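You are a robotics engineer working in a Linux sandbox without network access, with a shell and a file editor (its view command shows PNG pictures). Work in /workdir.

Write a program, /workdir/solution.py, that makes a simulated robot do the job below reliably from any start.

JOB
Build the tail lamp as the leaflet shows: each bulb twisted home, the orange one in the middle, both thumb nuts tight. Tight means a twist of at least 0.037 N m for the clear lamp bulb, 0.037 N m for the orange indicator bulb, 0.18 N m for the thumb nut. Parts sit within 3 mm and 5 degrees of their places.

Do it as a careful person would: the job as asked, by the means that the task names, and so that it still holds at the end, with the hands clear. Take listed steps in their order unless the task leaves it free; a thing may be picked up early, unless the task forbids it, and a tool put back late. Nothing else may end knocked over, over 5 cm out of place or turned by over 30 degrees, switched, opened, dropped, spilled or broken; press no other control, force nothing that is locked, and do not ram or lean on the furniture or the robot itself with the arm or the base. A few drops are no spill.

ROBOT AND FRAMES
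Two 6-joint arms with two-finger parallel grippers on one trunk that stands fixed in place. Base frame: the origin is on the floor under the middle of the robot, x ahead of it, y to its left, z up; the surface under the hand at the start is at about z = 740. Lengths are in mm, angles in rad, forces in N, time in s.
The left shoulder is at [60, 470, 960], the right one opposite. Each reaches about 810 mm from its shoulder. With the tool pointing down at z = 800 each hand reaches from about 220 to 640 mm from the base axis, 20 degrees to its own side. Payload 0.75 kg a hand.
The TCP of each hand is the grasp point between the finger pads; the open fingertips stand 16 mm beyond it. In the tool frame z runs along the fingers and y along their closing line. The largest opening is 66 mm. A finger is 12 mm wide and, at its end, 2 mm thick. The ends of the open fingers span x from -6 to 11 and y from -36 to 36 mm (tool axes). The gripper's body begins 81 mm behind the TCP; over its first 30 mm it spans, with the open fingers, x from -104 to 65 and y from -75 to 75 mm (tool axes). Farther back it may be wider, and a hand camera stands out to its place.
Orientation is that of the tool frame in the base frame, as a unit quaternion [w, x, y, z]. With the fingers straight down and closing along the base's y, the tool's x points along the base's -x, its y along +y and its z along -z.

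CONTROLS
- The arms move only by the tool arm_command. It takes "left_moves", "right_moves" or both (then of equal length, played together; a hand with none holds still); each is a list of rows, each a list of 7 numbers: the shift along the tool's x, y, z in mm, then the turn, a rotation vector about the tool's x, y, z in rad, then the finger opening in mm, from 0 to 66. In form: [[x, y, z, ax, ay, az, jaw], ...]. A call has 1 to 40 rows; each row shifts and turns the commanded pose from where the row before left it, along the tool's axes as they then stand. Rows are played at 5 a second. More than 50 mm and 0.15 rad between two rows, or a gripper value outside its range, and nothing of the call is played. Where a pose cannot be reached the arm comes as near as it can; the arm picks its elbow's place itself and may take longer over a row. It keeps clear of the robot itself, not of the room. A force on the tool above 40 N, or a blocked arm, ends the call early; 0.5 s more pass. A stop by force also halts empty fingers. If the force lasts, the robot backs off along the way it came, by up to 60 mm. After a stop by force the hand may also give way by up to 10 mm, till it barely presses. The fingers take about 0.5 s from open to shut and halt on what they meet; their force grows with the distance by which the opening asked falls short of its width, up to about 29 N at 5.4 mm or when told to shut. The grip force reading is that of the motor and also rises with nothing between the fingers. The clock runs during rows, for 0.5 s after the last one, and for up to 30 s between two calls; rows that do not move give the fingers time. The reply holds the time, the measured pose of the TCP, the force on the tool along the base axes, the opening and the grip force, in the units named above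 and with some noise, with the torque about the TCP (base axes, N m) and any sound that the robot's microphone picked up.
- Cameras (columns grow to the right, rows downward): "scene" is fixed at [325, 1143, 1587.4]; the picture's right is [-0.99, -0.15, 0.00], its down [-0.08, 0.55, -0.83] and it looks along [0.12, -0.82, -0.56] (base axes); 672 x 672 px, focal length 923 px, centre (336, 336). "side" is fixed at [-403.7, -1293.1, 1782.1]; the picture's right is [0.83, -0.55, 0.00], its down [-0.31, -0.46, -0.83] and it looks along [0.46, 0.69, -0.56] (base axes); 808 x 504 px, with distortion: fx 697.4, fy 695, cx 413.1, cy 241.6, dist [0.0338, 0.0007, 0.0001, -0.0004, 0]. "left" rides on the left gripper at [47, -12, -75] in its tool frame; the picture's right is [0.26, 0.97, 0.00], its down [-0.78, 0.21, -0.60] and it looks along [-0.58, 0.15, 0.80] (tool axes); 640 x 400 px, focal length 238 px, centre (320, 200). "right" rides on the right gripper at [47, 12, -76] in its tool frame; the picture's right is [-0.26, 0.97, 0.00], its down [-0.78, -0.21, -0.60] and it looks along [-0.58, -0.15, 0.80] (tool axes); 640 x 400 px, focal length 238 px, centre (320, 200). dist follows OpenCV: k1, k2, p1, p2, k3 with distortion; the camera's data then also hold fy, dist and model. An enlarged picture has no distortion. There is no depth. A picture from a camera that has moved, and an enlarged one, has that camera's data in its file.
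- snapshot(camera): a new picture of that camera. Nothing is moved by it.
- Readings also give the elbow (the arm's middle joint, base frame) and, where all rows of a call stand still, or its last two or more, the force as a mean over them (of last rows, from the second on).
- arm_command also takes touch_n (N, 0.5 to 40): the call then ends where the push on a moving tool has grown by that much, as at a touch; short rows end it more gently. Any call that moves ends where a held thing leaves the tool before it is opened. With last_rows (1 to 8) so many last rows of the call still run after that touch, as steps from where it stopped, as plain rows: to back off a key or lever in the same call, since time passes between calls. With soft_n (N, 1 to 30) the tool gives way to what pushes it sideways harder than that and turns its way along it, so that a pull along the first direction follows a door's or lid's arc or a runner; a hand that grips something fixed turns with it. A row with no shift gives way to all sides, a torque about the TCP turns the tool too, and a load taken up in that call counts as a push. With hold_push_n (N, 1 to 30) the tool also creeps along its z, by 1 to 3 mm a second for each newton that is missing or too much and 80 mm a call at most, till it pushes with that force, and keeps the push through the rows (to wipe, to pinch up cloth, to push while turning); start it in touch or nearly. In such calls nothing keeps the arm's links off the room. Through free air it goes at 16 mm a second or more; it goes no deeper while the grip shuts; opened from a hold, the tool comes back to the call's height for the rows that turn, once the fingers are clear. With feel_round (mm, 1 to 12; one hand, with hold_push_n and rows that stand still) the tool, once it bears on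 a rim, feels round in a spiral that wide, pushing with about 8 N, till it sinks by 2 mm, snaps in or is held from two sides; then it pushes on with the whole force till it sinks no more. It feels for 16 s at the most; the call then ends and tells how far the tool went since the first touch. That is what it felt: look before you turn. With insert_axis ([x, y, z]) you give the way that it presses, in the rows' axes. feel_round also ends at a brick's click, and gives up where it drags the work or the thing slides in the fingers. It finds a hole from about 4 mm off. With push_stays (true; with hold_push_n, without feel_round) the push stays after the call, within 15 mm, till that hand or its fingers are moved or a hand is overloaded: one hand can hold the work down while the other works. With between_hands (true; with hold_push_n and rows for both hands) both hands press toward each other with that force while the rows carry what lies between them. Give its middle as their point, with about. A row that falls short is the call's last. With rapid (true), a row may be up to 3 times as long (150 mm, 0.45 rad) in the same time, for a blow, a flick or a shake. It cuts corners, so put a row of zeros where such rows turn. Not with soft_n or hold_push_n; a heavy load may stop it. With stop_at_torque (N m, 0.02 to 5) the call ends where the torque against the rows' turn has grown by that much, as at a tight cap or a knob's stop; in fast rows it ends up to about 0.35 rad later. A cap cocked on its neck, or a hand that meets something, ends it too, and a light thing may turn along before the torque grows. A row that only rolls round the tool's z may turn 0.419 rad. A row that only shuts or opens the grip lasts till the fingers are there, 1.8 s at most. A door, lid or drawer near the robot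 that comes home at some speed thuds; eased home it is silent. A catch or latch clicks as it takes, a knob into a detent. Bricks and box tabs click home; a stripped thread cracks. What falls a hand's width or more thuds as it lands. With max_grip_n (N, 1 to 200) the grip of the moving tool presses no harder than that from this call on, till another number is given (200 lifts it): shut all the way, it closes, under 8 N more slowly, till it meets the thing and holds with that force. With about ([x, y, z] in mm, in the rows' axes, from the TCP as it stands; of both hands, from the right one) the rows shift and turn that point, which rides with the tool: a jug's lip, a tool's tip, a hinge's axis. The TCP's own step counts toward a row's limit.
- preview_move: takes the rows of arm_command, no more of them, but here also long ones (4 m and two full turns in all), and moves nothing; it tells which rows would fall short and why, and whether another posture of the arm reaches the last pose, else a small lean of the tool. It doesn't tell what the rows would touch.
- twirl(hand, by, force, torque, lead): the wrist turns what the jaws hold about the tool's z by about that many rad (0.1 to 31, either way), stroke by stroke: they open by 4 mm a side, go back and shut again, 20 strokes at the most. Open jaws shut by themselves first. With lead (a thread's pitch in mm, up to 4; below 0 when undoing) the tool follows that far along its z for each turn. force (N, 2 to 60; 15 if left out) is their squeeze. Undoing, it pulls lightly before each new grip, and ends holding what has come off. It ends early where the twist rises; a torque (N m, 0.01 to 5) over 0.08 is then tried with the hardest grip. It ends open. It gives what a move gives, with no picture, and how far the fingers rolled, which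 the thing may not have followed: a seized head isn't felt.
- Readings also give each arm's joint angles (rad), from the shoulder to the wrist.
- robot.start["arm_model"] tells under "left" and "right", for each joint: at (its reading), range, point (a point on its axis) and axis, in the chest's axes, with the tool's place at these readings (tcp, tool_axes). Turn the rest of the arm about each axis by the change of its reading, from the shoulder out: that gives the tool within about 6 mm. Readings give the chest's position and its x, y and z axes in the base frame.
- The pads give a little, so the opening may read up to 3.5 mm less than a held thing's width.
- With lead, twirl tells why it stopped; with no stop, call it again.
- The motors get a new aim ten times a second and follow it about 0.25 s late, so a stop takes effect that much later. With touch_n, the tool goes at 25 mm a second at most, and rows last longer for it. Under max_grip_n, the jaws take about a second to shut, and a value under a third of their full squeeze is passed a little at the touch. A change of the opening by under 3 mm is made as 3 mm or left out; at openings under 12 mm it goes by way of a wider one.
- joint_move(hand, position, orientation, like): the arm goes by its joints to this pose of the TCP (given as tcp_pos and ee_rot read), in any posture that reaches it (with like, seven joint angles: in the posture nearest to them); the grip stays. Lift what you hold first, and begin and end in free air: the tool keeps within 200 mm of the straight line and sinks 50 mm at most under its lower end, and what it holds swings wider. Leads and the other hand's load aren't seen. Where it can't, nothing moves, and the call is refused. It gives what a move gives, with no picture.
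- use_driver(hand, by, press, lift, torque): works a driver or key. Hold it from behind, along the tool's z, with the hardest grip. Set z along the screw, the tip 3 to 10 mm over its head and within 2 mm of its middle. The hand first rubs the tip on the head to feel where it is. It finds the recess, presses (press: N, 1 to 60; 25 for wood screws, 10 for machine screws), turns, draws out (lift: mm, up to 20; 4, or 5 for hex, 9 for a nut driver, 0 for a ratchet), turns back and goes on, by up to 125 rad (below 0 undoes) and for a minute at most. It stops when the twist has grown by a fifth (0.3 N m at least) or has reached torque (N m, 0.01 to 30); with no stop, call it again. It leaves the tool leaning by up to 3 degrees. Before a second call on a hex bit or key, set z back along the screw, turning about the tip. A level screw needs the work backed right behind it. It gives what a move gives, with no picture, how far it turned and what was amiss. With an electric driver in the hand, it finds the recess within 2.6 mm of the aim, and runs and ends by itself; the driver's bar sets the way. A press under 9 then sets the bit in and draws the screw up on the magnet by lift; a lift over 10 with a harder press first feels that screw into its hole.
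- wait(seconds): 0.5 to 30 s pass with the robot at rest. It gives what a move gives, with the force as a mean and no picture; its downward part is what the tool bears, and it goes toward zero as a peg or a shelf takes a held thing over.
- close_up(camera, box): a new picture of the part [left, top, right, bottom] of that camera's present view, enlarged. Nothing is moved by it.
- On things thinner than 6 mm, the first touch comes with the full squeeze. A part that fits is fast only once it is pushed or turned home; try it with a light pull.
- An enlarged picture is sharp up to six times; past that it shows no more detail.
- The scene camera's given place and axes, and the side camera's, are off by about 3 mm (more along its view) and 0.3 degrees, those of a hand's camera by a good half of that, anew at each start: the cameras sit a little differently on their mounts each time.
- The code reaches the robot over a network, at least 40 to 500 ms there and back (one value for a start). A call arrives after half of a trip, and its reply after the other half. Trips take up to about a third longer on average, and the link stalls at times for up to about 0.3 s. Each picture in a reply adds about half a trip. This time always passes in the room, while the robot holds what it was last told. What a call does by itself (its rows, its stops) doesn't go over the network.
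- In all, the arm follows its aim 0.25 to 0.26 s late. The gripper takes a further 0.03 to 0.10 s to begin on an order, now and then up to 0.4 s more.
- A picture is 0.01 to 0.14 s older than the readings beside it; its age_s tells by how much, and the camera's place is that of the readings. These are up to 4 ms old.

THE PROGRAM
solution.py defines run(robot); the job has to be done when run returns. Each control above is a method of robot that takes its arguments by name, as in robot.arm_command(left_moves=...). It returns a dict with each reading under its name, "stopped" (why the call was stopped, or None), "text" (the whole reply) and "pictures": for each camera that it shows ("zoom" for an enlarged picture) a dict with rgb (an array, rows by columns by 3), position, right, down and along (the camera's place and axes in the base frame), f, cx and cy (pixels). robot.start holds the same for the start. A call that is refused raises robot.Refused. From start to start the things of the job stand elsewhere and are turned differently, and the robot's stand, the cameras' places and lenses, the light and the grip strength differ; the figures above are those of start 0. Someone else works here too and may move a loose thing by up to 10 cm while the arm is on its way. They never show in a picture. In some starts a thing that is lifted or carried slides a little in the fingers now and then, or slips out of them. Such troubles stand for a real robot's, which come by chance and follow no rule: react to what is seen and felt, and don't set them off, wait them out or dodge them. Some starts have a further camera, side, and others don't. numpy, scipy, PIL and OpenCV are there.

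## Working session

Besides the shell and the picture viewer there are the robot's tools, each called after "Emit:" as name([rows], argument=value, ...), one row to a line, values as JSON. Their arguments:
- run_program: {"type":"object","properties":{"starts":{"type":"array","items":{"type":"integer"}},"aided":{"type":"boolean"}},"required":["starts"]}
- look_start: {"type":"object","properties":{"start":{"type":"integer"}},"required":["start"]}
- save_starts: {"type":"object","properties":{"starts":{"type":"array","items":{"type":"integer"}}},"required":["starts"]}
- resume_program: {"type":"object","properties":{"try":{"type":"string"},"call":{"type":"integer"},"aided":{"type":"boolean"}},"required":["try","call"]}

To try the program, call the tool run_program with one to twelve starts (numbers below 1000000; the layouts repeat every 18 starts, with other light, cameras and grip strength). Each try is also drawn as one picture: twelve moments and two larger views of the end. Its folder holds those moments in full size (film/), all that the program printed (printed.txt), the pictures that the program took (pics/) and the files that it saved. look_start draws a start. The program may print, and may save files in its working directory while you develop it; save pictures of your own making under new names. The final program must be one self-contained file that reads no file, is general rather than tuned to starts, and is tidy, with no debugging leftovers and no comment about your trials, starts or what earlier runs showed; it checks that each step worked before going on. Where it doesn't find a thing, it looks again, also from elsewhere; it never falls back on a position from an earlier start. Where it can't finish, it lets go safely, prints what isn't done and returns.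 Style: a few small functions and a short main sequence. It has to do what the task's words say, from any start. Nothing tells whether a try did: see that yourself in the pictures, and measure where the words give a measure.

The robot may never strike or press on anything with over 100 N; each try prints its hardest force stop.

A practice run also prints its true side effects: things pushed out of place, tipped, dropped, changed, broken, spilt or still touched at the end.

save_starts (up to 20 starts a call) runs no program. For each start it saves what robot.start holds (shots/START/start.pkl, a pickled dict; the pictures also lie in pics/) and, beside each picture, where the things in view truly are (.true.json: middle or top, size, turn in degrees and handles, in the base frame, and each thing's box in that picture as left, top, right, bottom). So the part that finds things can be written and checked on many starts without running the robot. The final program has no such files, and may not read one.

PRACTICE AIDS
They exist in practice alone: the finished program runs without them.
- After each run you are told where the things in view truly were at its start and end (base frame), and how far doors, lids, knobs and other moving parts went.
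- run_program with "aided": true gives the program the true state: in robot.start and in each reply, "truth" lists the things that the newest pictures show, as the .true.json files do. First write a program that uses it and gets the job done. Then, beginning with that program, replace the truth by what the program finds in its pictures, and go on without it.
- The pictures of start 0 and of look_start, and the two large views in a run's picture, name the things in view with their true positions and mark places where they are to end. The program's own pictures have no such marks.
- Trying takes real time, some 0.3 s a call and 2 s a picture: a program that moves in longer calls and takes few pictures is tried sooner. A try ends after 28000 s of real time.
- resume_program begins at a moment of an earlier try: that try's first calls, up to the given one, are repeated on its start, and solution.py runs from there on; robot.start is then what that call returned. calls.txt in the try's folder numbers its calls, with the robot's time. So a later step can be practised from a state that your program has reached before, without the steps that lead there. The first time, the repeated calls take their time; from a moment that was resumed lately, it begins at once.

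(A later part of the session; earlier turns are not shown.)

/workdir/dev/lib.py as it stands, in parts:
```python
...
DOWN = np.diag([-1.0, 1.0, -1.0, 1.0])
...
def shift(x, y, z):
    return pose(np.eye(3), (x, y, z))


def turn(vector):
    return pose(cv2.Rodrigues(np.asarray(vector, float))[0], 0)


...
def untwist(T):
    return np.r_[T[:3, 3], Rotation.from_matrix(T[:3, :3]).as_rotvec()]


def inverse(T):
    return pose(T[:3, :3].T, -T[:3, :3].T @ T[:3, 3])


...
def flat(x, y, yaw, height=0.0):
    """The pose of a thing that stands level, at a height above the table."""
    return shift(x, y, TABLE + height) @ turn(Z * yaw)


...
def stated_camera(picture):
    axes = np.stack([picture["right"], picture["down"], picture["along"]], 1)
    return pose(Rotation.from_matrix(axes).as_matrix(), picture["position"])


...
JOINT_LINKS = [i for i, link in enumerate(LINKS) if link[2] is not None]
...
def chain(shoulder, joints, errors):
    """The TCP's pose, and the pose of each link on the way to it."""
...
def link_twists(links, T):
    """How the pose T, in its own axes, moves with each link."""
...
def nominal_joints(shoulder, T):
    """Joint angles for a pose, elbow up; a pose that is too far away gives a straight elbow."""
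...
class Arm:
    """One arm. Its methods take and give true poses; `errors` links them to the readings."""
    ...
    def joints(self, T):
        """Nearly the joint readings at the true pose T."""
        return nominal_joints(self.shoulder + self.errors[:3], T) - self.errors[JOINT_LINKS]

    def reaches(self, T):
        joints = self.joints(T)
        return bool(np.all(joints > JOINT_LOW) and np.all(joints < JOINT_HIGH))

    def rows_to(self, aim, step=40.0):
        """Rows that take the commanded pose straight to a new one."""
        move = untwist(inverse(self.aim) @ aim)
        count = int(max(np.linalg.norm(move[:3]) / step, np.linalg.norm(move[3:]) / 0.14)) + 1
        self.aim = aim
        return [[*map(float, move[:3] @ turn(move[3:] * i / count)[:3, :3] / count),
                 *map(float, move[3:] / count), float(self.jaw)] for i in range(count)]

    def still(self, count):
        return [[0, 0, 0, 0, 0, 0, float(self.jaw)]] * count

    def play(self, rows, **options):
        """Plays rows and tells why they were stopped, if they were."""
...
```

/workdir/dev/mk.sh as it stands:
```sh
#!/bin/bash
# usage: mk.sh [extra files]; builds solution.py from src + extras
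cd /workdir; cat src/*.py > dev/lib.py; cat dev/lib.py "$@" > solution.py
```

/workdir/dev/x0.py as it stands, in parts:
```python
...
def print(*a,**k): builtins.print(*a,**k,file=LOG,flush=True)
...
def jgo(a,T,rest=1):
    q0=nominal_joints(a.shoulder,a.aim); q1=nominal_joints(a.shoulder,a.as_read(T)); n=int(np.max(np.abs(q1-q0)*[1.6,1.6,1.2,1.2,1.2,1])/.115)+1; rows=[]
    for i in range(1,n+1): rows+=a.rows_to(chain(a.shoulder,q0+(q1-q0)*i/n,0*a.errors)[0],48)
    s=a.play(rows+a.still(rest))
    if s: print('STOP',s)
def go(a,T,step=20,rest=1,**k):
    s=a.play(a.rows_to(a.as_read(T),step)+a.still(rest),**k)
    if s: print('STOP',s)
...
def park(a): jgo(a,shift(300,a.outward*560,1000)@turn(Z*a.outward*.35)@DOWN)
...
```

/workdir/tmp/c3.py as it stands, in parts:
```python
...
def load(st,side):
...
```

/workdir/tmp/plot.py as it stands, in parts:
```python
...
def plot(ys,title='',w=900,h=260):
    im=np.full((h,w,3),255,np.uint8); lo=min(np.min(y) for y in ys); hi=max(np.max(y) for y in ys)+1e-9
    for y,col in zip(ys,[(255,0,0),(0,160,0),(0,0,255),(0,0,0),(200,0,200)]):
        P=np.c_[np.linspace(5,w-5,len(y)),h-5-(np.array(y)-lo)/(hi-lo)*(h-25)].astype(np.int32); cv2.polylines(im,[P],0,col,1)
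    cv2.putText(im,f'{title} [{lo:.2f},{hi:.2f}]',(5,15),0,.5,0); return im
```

View /workdir/tmp/m.png

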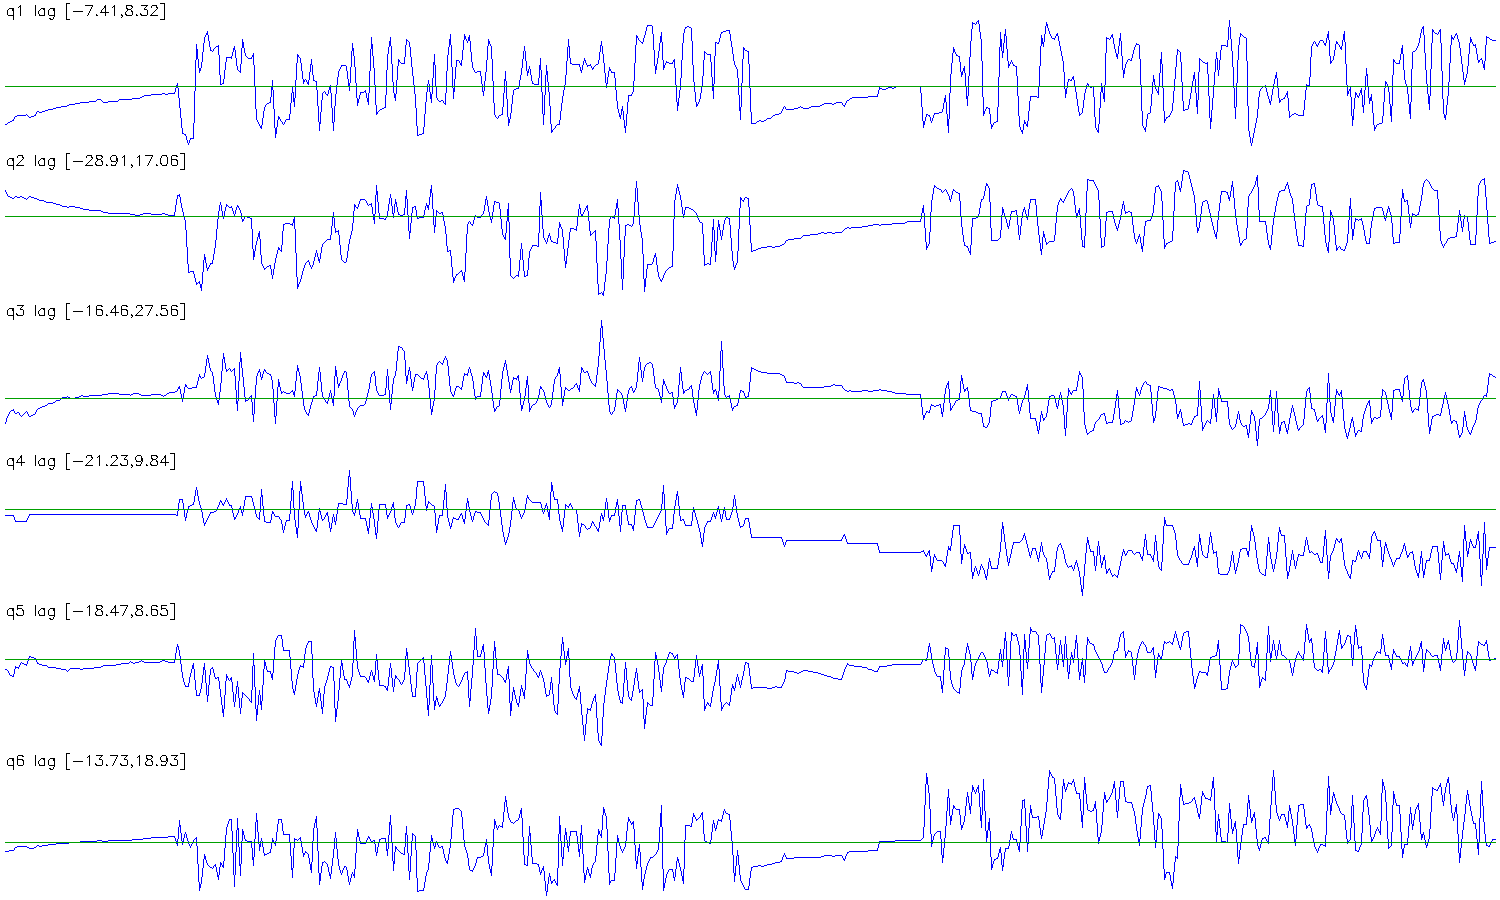

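```bash
cd /workdir; cat > dev/x2.py <<'E'
def run(robot):
    A={k:Arm(robot,k) for k in('left','right')}
    park(A['left']); a=A['right']; rng=np.random.default_rng(1); out=[]
    def watch(n):
        for i in range(n):
            r=robot.snapshot(camera='right'); a.reading=stated_camera(r['pictures']['right'])@inverse(a.mount)
            out.append((i,r.get('time_s'),nominal_joints(a.shoulder,a.aim),nominal_joints(a.shoulder,a.reading),a.aim,a.reading))
        return r
    jgo(a,shift(400,-150,850)@DOWN,0); q=nominal_joints(a.shoulder,a.aim); r=watch(30); print(r.keys(),r['text'])
    for d in ([0,0,0,0,.02,0],[0,0,0,0,.004,0],[0,0,0,0,0,.05],None,[0,0,0,.02,0,0],[0,.03,0,0,0,0],[0,0,0,0,0,.002],[0,0,0,0,0,.4],None):
        if d is None: a.play(a.still(1))
        else: q=q+d; a.play(a.rows_to(chain(a.shoulder,q,0*a.errors)[0]))
        watch(20)
    pickle.dump((a.shoulder,out),open('fr.pkl','wb'))
E
dev/mk.sh dev/x0.py dev/x2.py
```

```text
(no output)
```

Emit:
run_program(starts=[10], aided=true)

```text
start 10: the program ran to its end; ended at 60 s after 221 calls; force stops 0; side effects: none; picture: runs/015_start10/film.png
truly, at the start (base frame, mm): lamp housing middle [408.0, 12.0, 763.0], turned -96.0 degrees; red lens middle [354.0, 449.0, 762.0], turned -112.0 degrees; orange lens middle [271.0, 101.0, 762.0], turned 84.0 degrees; clear lens middle [399.0, 303.0, 762.0], turned 180.0 degrees; lamp bezel middle [549.0, 190.0, 744.0], turned 91.0 degrees; clear lamp bulb middle [552.0, -198.0, 751.0], turned -138.0 degrees; orange indicator bulb middle [494.0, -142.0, 751.0], turned -125.0 degrees; clear lamp bulb middle [308.0, -406.0, 751.0], turned 108.0 degrees; thumb nut middle [282.0, -41.0, 748.0], turned 138.0 degrees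; thumb nut middle [551.0, -39.0, 748.0], turned -149.0 degrees; bulb block middle [400.0, -290.0, 748.0], turned -90.0 degrees
truly, at the end (base frame, mm): lamp housing middle [408.0, 12.0, 763.0], turned -96.0 degrees; red lens middle [354.0, 449.0, 762.0], turned -112.0 degrees; orange lens middle [271.0, 101.0, 762.0], turned 84.0 degrees; clear lens middle [399.0, 303.0, 762.0], turned 180.0 degrees; lamp bezel middle [549.0, 190.0, 744.0], turned 91.0 degrees; clear lamp bulb middle [552.0, -198.0, 751.0], turned -138.0 degrees; orange indicator bulb middle [494.0, -142.0, 751.0], turned -125.0 degrees; clear lamp bulb middle [308.0, -406.0, 751.0], turned 108.0 degrees; thumb nut middle [282.0, -41.0, 748.0], turned 138.0 degrees; thumb nut middle [551.0, -39.0, 748.0], turned -149.0 degrees; bulb block middle [400.0, -290.0, 748.0], turned -90.0 degrees; leaflet middle [775.0, 1.0, 873.0], turned -71.0 degrees
```

```bash
cd /workdir; R=$(ls -d runs/* | tail -1); cat $R/log.txt; sed -n 30,60p $R/calls.txt | tr '\n' ' '; cat > tmp/fr6.py <<'E'
import sys,pickle; sys.path[:0]=['dev','tmp']
from lib import *; from plot import plot
np.set_printoptions(precision=1,suppress=True,linewidth=200)
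sh,out=pickle.load(open(sys.argv[1],'rb'))
tag=np.array([o[0] for o in out]); c=np.array([o[2] for o in out])*1e3; q=np.array([o[3] for o in out])*1e3
e=np.array([o[5][:3,3]-o[4][:3,3] for o in out])
cv2.imwrite('tmp/m.png',np.vstack([plot([(c-q)[:,j],(tag==0)*1.],f'q{j+1} lag',1400,130) for j in range(6)]+[plot(list(e.T),'xyz',1400,200)]))
E
python3 tmp/fr6.py $R/fr.pkl
```

```text
dict_keys(['stopped', 'text', 'taken', 'truth', 'pictures']) taken
30 11.8 s snapshot 31 12.1 s snapshot 32 12.3 s snapshot 33 13.2 s arm_command 34 13.3 s snapshot 35 13.5 s snapshot 36 13.7 s snapshot 37 13.9 s snapshot 38 14.1 s snapshot 39 14.3 s snapshot 40 14.6 s snapshot 41 14.8 s snapshot 42 15.0 s snapshot 43 15.2 s snapshot 44 15.4 s snapshot 45 15.6 s snapshot 46 15.8 s snapshot 47 16.0 s snapshot 48 16.2 s snapshot 49 16.4 s snapshot 50 16.7 s snapshot 51 16.9 s snapshot 52 17.3 s snapshot 53 17.5 s snapshot 54 18.4 s arm_command 55 18.5 s snapshot 56 18.9 s snapshot 57 19.1 s snapshot 58 19.4 s snapshot 59 19.6 s snapshot 60 19.9 s snapshot 
```

View /workdir/tmp/m.png

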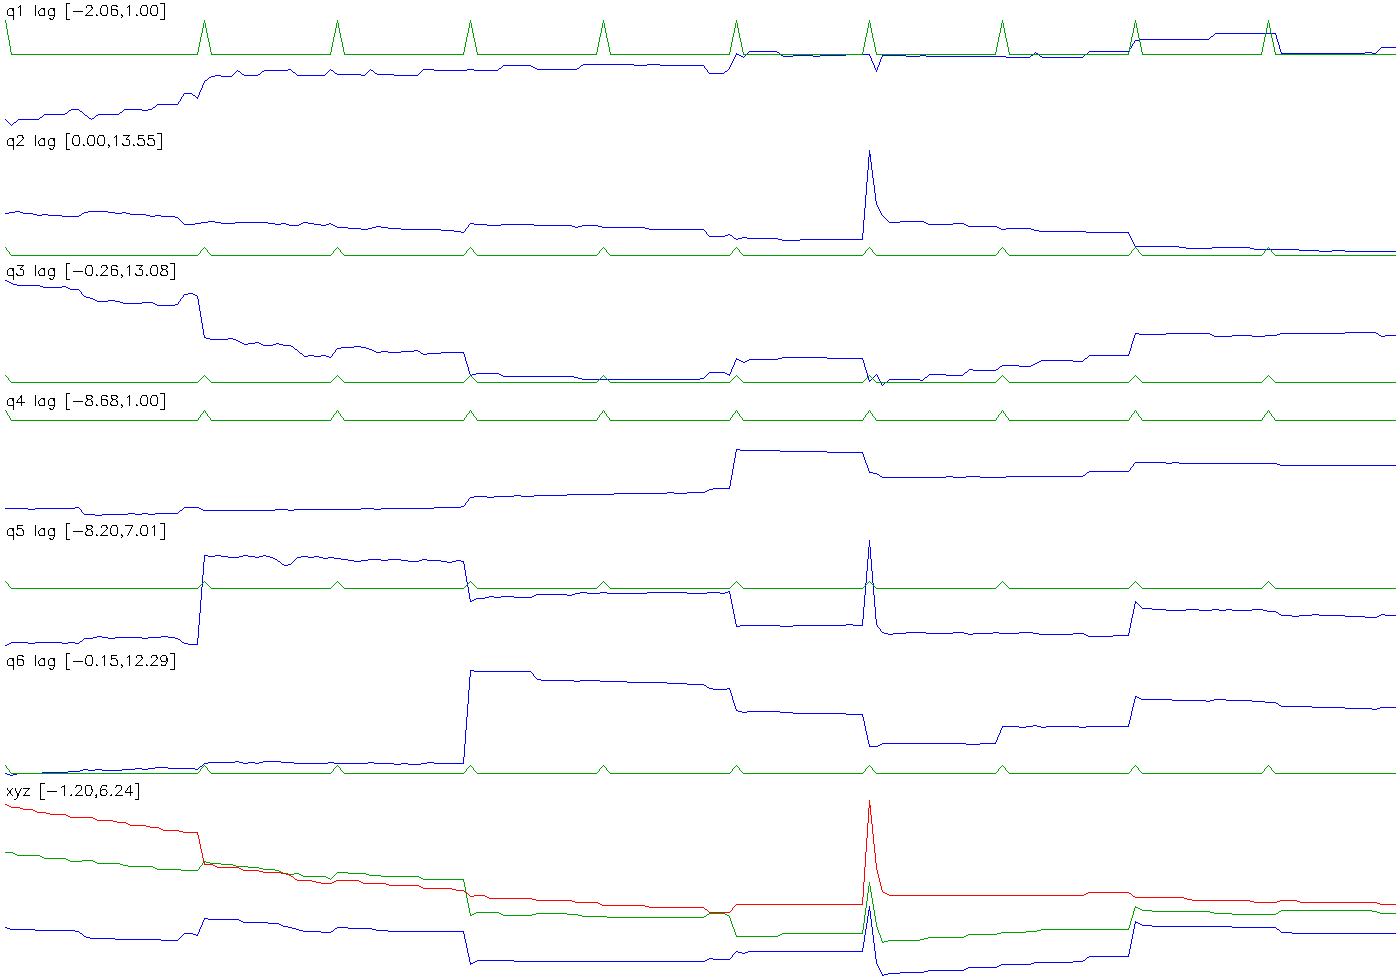

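```bash
cd /workdir; cat > dev/x2.py <<'E'
PLAY=np.array([6,14,7,2.5,2,7])*1e-3
class Arm2(Arm):
    lag=np.zeros(6); trail=np.zeros(6)
    def play(self,rows,**k):
        s=Arm.play(self,rows,**k)
        trail=nominal_joints(self.shoulder,self.aim)-nominal_joints(self.shoulder,self.reading)
        self.lag=np.clip(self.lag+trail-self.trail,-PLAY,PLAY); self.trail=trail
        return s
    def step(self,T,mode):
        q=nominal_joints(self.shoulder,self.reading); now,links=chain(self.shoulder,q,self.errors)
        J=link_twists(links,shift(*now[:3,3]))[:,JOINT_LINKS]
        e=np.r_[T[:3,3]-now[:3,3],untwist(T@inverse(now))[3:]]
        dq=np.linalg.solve(J,e); kap,relax,thr,g=mode
        dq[:3]*=np.abs(dq[:3])*np.linalg.norm(J[:3,:3],axis=0)>thr
        W=np.array([1,1,.2,20,20,60])
        dq[3:]=np.linalg.lstsq(J[:,3:]*W[:,None],(e-J[:,:3]@dq[:3])*W,rcond=None)[0]
        sgn=np.clip(dq/.003,-1,1); want=kap*PLAY*sgn
        take=np.where((want-self.lag)*sgn>0,(want-self.lag)*np.abs(sgn),0)-relax*self.lag*(dq==0)
        c=nominal_joints(self.shoulder,self.aim)+g*dq+take
        self.play(self.rows_to(chain(self.shoulder,c,0*self.errors)[0])+self.still(2*int(dq[:3].any())))
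def run(robot):
    A={k:Arm2(robot,k) for k in('left','right')}
    park(A['left']); a=A['right']; rng=np.random.default_rng(1); out=[]
    modes=[(0,0,1,.9),(.7,0,1,.9),(.7,.5,1,.9),(.4,.3,1.5,.8)]
    for t in range(4):
        while 1:
            T=flat(rng.uniform(300,500),rng.uniform(-250,50),rng.uniform(-2,2),130)@turn(Y*(.7 if t==3 else 0))@DOWN
            if a.reaches(T) and a.reaches(shift(0,0,60)@T) and a.joints(T)[4]>.5: break
        for m,mode in enumerate(modes):
            jgo(a,shift(-40,-60,50)@T,0); jgo(a,shift(0,0,50)@T,0); go(a,shift(0,0,4)@T,rest=2); G=T
            for i in range(14):
                if i>=8: G=shift(0,0,-2)@G
                a.step(G,mode); now=a.tcp
                out.append((m,t,i,*(G[:3,3]-now[:3,3]),*untwist(G@inverse(now))[3:]))
    pickle.dump(out,open('fr.pkl','wb'))
E
dev/mk.sh dev/x0.py dev/x2.py
cat > tmp/fr7.py <<'E'
import sys,pickle,numpy as np
np.set_printoptions(precision=1,suppress=True,linewidth=200)
o=np.concatenate([np.array(pickle.load(open(f+'/fr.pkl','rb'))) for f in sys.argv[1:]])
for m in np.unique(o[:,0]):
    k=o[o[:,0]==m].reshape(-1,14,9); r=lambda x:np.sqrt(np.mean(x**2,0))
    print(m,'xy',r(np.hypot(k[...,3],k[...,4])),'z',r(k[...,5]));print('   tilt',r(np.hypot(k[...,6],k[...,7]))*57,'yaw',r(k[...,8])*57)
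E
```

```text
(no output)
```

Emit:
run_program(starts=[3,7], aided=true)

```text
start 3: the program ran to its end; ended at 332 s after 273 calls; force stops 0; side effects: none; picture: runs/016_start3/film.png
truly, at the start (base frame, mm): lamp housing middle [244.0, 135.0, 763.0], turned -85.0 degrees; red lens middle [277.0, 430.0, 762.0], turned -161.0 degrees; orange lens middle [430.0, 212.0, 762.0], turned 178.0 degrees; clear lens middle [479.0, 413.0, 762.0], turned -79.0 degrees; lamp bezel middle [481.0, -39.0, 744.0], turned -104.0 degrees; clear lamp bulb middle [432.0, -275.0, 751.0], turned -44.0 degrees; orange indicator bulb middle [366.0, -409.0, 751.0], turned -79.0 degrees; clear lamp bulb middle [247.0, -81.0, 751.0], turned 81.0 degrees; thumb nut middle [365.0, 1.0, 748.0], turned 153.0 degrees; thumb nut middle [495.0, -258.0, 748.0], turned 35.0 degrees; bulb block middle [350.0, -240.0, 748.0], turned -90.0 degrees
truly, at the end (base frame, mm): lamp housing middle [244.0, 135.0, 763.0], turned -85.0 degrees; red lens middle [277.0, 430.0, 762.0], turned -161.0 degrees; orange lens middle [430.0, 212.0, 762.0], turned 178.0 degrees; clear lens middle [479.0, 413.0, 762.0], turned -79.0 degrees; lamp bezel middle [481.0, -39.0, 744.0], turned -104.0 degrees; clear lamp bulb middle [432.0, -275.0, 751.0], turned -44.0 degrees; orange indicator bulb middle [366.0, -409.0, 751.0], turned -79.0 degrees; clear lamp bulb middle [247.0, -81.0, 751.0], turned 81.0 degrees; thumb nut middle [365.0, 1.0, 748.0], turned 153.0 degrees; thumb nut middle [495.0, -258.0, 748.0], turned 35.0 degrees; bulb block middle [350.0, -240.0, 748.0], turned -90.0 degrees; leaflet middle [755.0, 90.0, 873.0], turned -103.0 degrees

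start 7: the program ran to its end; ended at 329 s after 273 calls; force stops 0; side effects: none; picture: runs/016_start7/film.png
truly, at the start (base frame, mm): lamp housing middle [317.0, -62.0, 763.0], turned 76.0 degrees; red lens middle [241.0, 305.0, 762.0], turned 71.0 degrees; orange lens middle [271.0, 207.0, 762.0], turned 20.0 degrees; clear lens middle [473.0, 317.0, 762.0], turned -11.0 degrees; lamp bezel middle [479.0, -130.0, 744.0], turned -94.0 degrees; clear lamp bulb middle [585.0, -114.0, 751.0], turned 39.0 degrees; orange indicator bulb middle [275.0, -263.0, 751.0], turned 42.0 degrees; clear lamp bulb middle [268.0, -521.0, 751.0], turned -93.0 degrees; thumb nut middle [236.0, -392.0, 748.0], turned 141.0 degrees; thumb nut middle [240.0, -335.0, 748.0], turned -50.0 degrees; bulb block middle [350.0, -340.0, 748.0], turned -90.0 degrees; leaflet middle [752.0, -32.0, 873.0], turned -100.0 degrees
truly, at the end (base frame, mm): lamp housing middle [317.0, -62.0, 763.0], turned 76.0 degrees; red lens middle [241.0, 305.0, 762.0], turned 71.0 degrees; orange lens middle [271.0, 207.0, 762.0], turned 20.0 degrees; clear lens middle [473.0, 317.0, 762.0], turned -11.0 degrees; lamp bezel middle [479.0, -130.0, 744.0], turned -94.0 degrees; clear lamp bulb middle [585.0, -114.0, 751.0], turned 39.0 degrees; orange indicator bulb middle [275.0, -263.0, 751.0], turned 42.0 degrees; clear lamp bulb middle [268.0, -521.0, 751.0], turned -93.0 degrees; thumb nut middle [236.0, -392.0, 748.0], turned 141.0 degrees; thumb nut middle [240.0, -335.0, 748.0], turned -50.0 degrees; bulb block middle [350.0, -340.0, 748.0], turned -90.0 degrees; leaflet middle [752.0, -32.0, 873.0], turned -100.0 degrees
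```

```bash
cd /workdir; python3 tmp/fr7.py $(ls -d runs/* | tail -2)
```

```text
0.0 xy [1.  1.1 1.3 1.5 1.6 1.4 1.5 1.3 1.1 1.2 1.3 1.3 1.1 1.4] z [1.4 1.1 1.8 2.1 2.3 2.2 2.  1.6 1.9 1.7 2.3 2.6 1.9 1.7]
   tilt [0.2 0.2 0.3 0.4 0.4 0.4 0.4 0.4 0.3 0.4 0.4 0.5 0.4 0.3] yaw [0.1 0.1 0.2 0.2 0.2 0.2 0.2 0.2 0.1 0.1 0.1 0.1 0.1 0.1]
1.0 xy [1.2 1.6 0.9 1.2 1.  1.  0.9 1.3 1.1 0.6 0.9 0.9 1.1 0.6] z [1.  2.  1.4 1.4 1.3 1.2 1.3 1.7 2.6 1.5 1.4 1.3 0.9 1.5]
   tilt [0.3 0.4 0.4 0.3 0.3 0.3 0.3 0.4 0.4 0.3 0.4 0.3 0.4 0.3] yaw [0.1 0.1 0.1 0.2 0.1 0.1 0.1 0.1 0.1 0.1 0.1 0.2 0.1 0.1]
2.0 xy [1.7 1.6 1.2 1.1 1.3 0.8 1.1 0.5 0.9 1.4 0.6 1.1 0.9 0.8] z [1.7 2.3 1.6 1.7 1.5 1.4 1.2 1.  1.4 1.9 0.8 1.2 0.9 0.9]
   tilt [0.3 0.4 0.3 0.2 0.3 0.3 0.4 0.2 0.3 0.4 0.3 0.3 0.3 0.3] yaw [0.2 0.2 0.2 0.2 0.2 0.2 0.2 0.1 0.1 0.2 0.1 0.1 0.1 0.1]
3.0 xy [1.5 1.5 1.2 1.1 1.4 1.1 1.2 0.6 1.5 1.1 0.6 0.8 1.5 1.3] z [2.1 1.7 1.2 1.  1.5 1.3 1.  1.4 1.6 2.2 1.7 1.5 2.  1.5]
   tilt [0.2 0.5 0.4 0.5 0.5 0.4 0.4 0.2 0.4 0.3 0.4 0.4 0.5 0.3] yaw [0.2 0.2 0.2 0.2 0.1 0.2 0.2 0.1 0.1 0.2 0.1 0.1 0.1 0.2]
```

```bash
cd /workdir; cat > dev/x3.py <<'E'
def run(robot):
    A={k:Arm(robot,k) for k in('left','right')}
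    park(A['left']); a=A['right']; out=[]
    jgo(a,shift(400,-150,870)@DOWN,0); q=nominal_joints(a.shoulder,a.aim); robot.wait(seconds=30)
    for j,size,n in [(5,0,1),(5,0,10),(5,.001,1),(5,.003,1),(5,.01,1),(5,.03,1),(5,.1,1),(5,.001,30),(5,.003,10),(5,.01,10),(4,.001,1),(4,.003,1),(4,.01,1),(4,.001,10),(4,.003,10),(4,.03,1)]:
        P=[]
        for k in range(14):
            rows=[]
            for _ in range(n):
                q[j]+=size*(-1)**k; rows+=a.rows_to(chain(a.shoulder,q,0*a.errors)[0]) if size else a.still(1)
            a.play(rows); P.append((nominal_joints(a.shoulder,a.reading)-q)*1e3)
        P=np.array(P); print(j,size,n,np.std(P[4:]-P[2:-2],0),np.mean(P,0))
E
dev/mk.sh dev/x0.py dev/x3.py
```

```text
(no output)
```

Emit:
run_program(starts=[3], aided=true)

```text
start 3: the program ran to its end; ended at 418 s after 227 calls; force stops 0; side effects: none; picture: runs/017_start3/film.png
truly, at the start (base frame, mm): lamp housing middle [244.0, 135.0, 763.0], turned -85.0 degrees; red lens middle [277.0, 430.0, 762.0], turned -161.0 degrees; orange lens middle [430.0, 212.0, 762.0], turned 178.0 degrees; clear lens middle [479.0, 413.0, 762.0], turned -79.0 degrees; lamp bezel middle [481.0, -39.0, 744.0], turned -104.0 degrees; clear lamp bulb middle [432.0, -275.0, 751.0], turned -44.0 degrees; orange indicator bulb middle [366.0, -409.0, 751.0], turned -79.0 degrees; clear lamp bulb middle [247.0, -81.0, 751.0], turned 81.0 degrees; thumb nut middle [365.0, 1.0, 748.0], turned 153.0 degrees; thumb nut middle [495.0, -258.0, 748.0], turned 35.0 degrees; bulb block middle [350.0, -240.0, 748.0], turned -90.0 degrees
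truly, at the end (base frame, mm): lamp housing middle [244.0, 135.0, 763.0], turned -85.0 degrees; red lens middle [277.0, 430.0, 762.0], turned -161.0 degrees; orange lens middle [430.0, 212.0, 762.0], turned 178.0 degrees; clear lens middle [479.0, 413.0, 762.0], turned -79.0 degrees; lamp bezel middle [481.0, -39.0, 744.0], turned -104.0 degrees; clear lamp bulb middle [432.0, -275.0, 751.0], turned -44.0 degrees; orange indicator bulb middle [366.0, -409.0, 751.0], turned -79.0 degrees; clear lamp bulb middle [247.0, -81.0, 751.0], turned 81.0 degrees; thumb nut middle [365.0, 1.0, 748.0], turned 153.0 degrees; thumb nut middle [495.0, -258.0, 748.0], turned 35.0 degrees; bulb block middle [350.0, -240.0, 748.0], turned -90.0 degrees; leaflet middle [755.0, 90.0, 873.0], turned -103.0 degrees
```

```bash
cd /workdir; cat $(ls -d runs/* | tail -1)/log.txt
```

```text
5 0 1 [0.1 0.1 0.2 0.  0.1 0.1] [ 2.7 -2.4  4.7  0.1 -5.1  4.6]
5 0 10 [0.3 0.3 0.5 0.6 0.7 0.5] [ 1.9  0.   3.6  0.5 -4.4  3.7]
5 0.001 1 [0.2 0.3 0.5 0.5 1.3 0.4] [ 1.6  0.7  2.7  0.1 -2.4  3. ]
5 0.003 1 [0.1 0.2 0.4 0.  0.2 0.1] [ 1.7  1.2 -0.2  0.   1.9  2.2]
5 0.01 1 [0.4 0.6 1.2 1.5 2.7 1.1] [ 1.1  0.9 -2.5  2.9  1.4 -1.4]
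5 0.03 1 [0.4 0.5 0.9 2.2 3.  6. ] [ 0.7  1.6 -3.2  4.7  1.4 -2.4]
5 0.1 1 [0.5 1.1 1.8 1.6 6.9 5.8] [ 0.5  2.5 -4.4  4.   2.5 -1.6]
5 0.001 30 [0.4 0.6 1.4 2.8 4.5 5.1] [-0.2  3.5 -4.9  4.2  4.5 -0.9]
5 0.003 10 [0.5 0.4 1.4 1.7 2.8 3.9] [-0.5  3.5 -4.2  5.2  2.9 -5.1]
5 0.01 10 [0.3 0.3 0.7 2.9 3.4 5.5] [-0.5  3.6 -4.6  3.5  3.6 -2.4]
4 0.001 1 [0.  0.2 0.4 0.  0.2 0. ] [-1.2  3.1 -4.4  4.6  2.4  2.9]
4 0.003 1 [0.1 0.1 0.3 0.  0.2 0.1] [-1.3  2.8 -4.1  4.6  1.4  2.8]
4 0.01 1 [1.  1.2 2.1 2.6 7.6 1.7] [-0.5  3.1 -3.9  2.7  2.2  2.5]
4 0.001 10 [0.2 0.4 1.  0.8 1.4 0.6] [ 0.   4.  -5.6  1.8  2.5  1.3]
4 0.003 10 [0.5 0.7 1.1 1.1 4.5 1.7] [ 0.1  3.8 -5.   2.6  2.4  2.2]
4 0.03 1 [0.7 1.  1.5 3.1 6.6 1.4] [-0.   4.2 -4.6  3.1  2.6  2. ]
```

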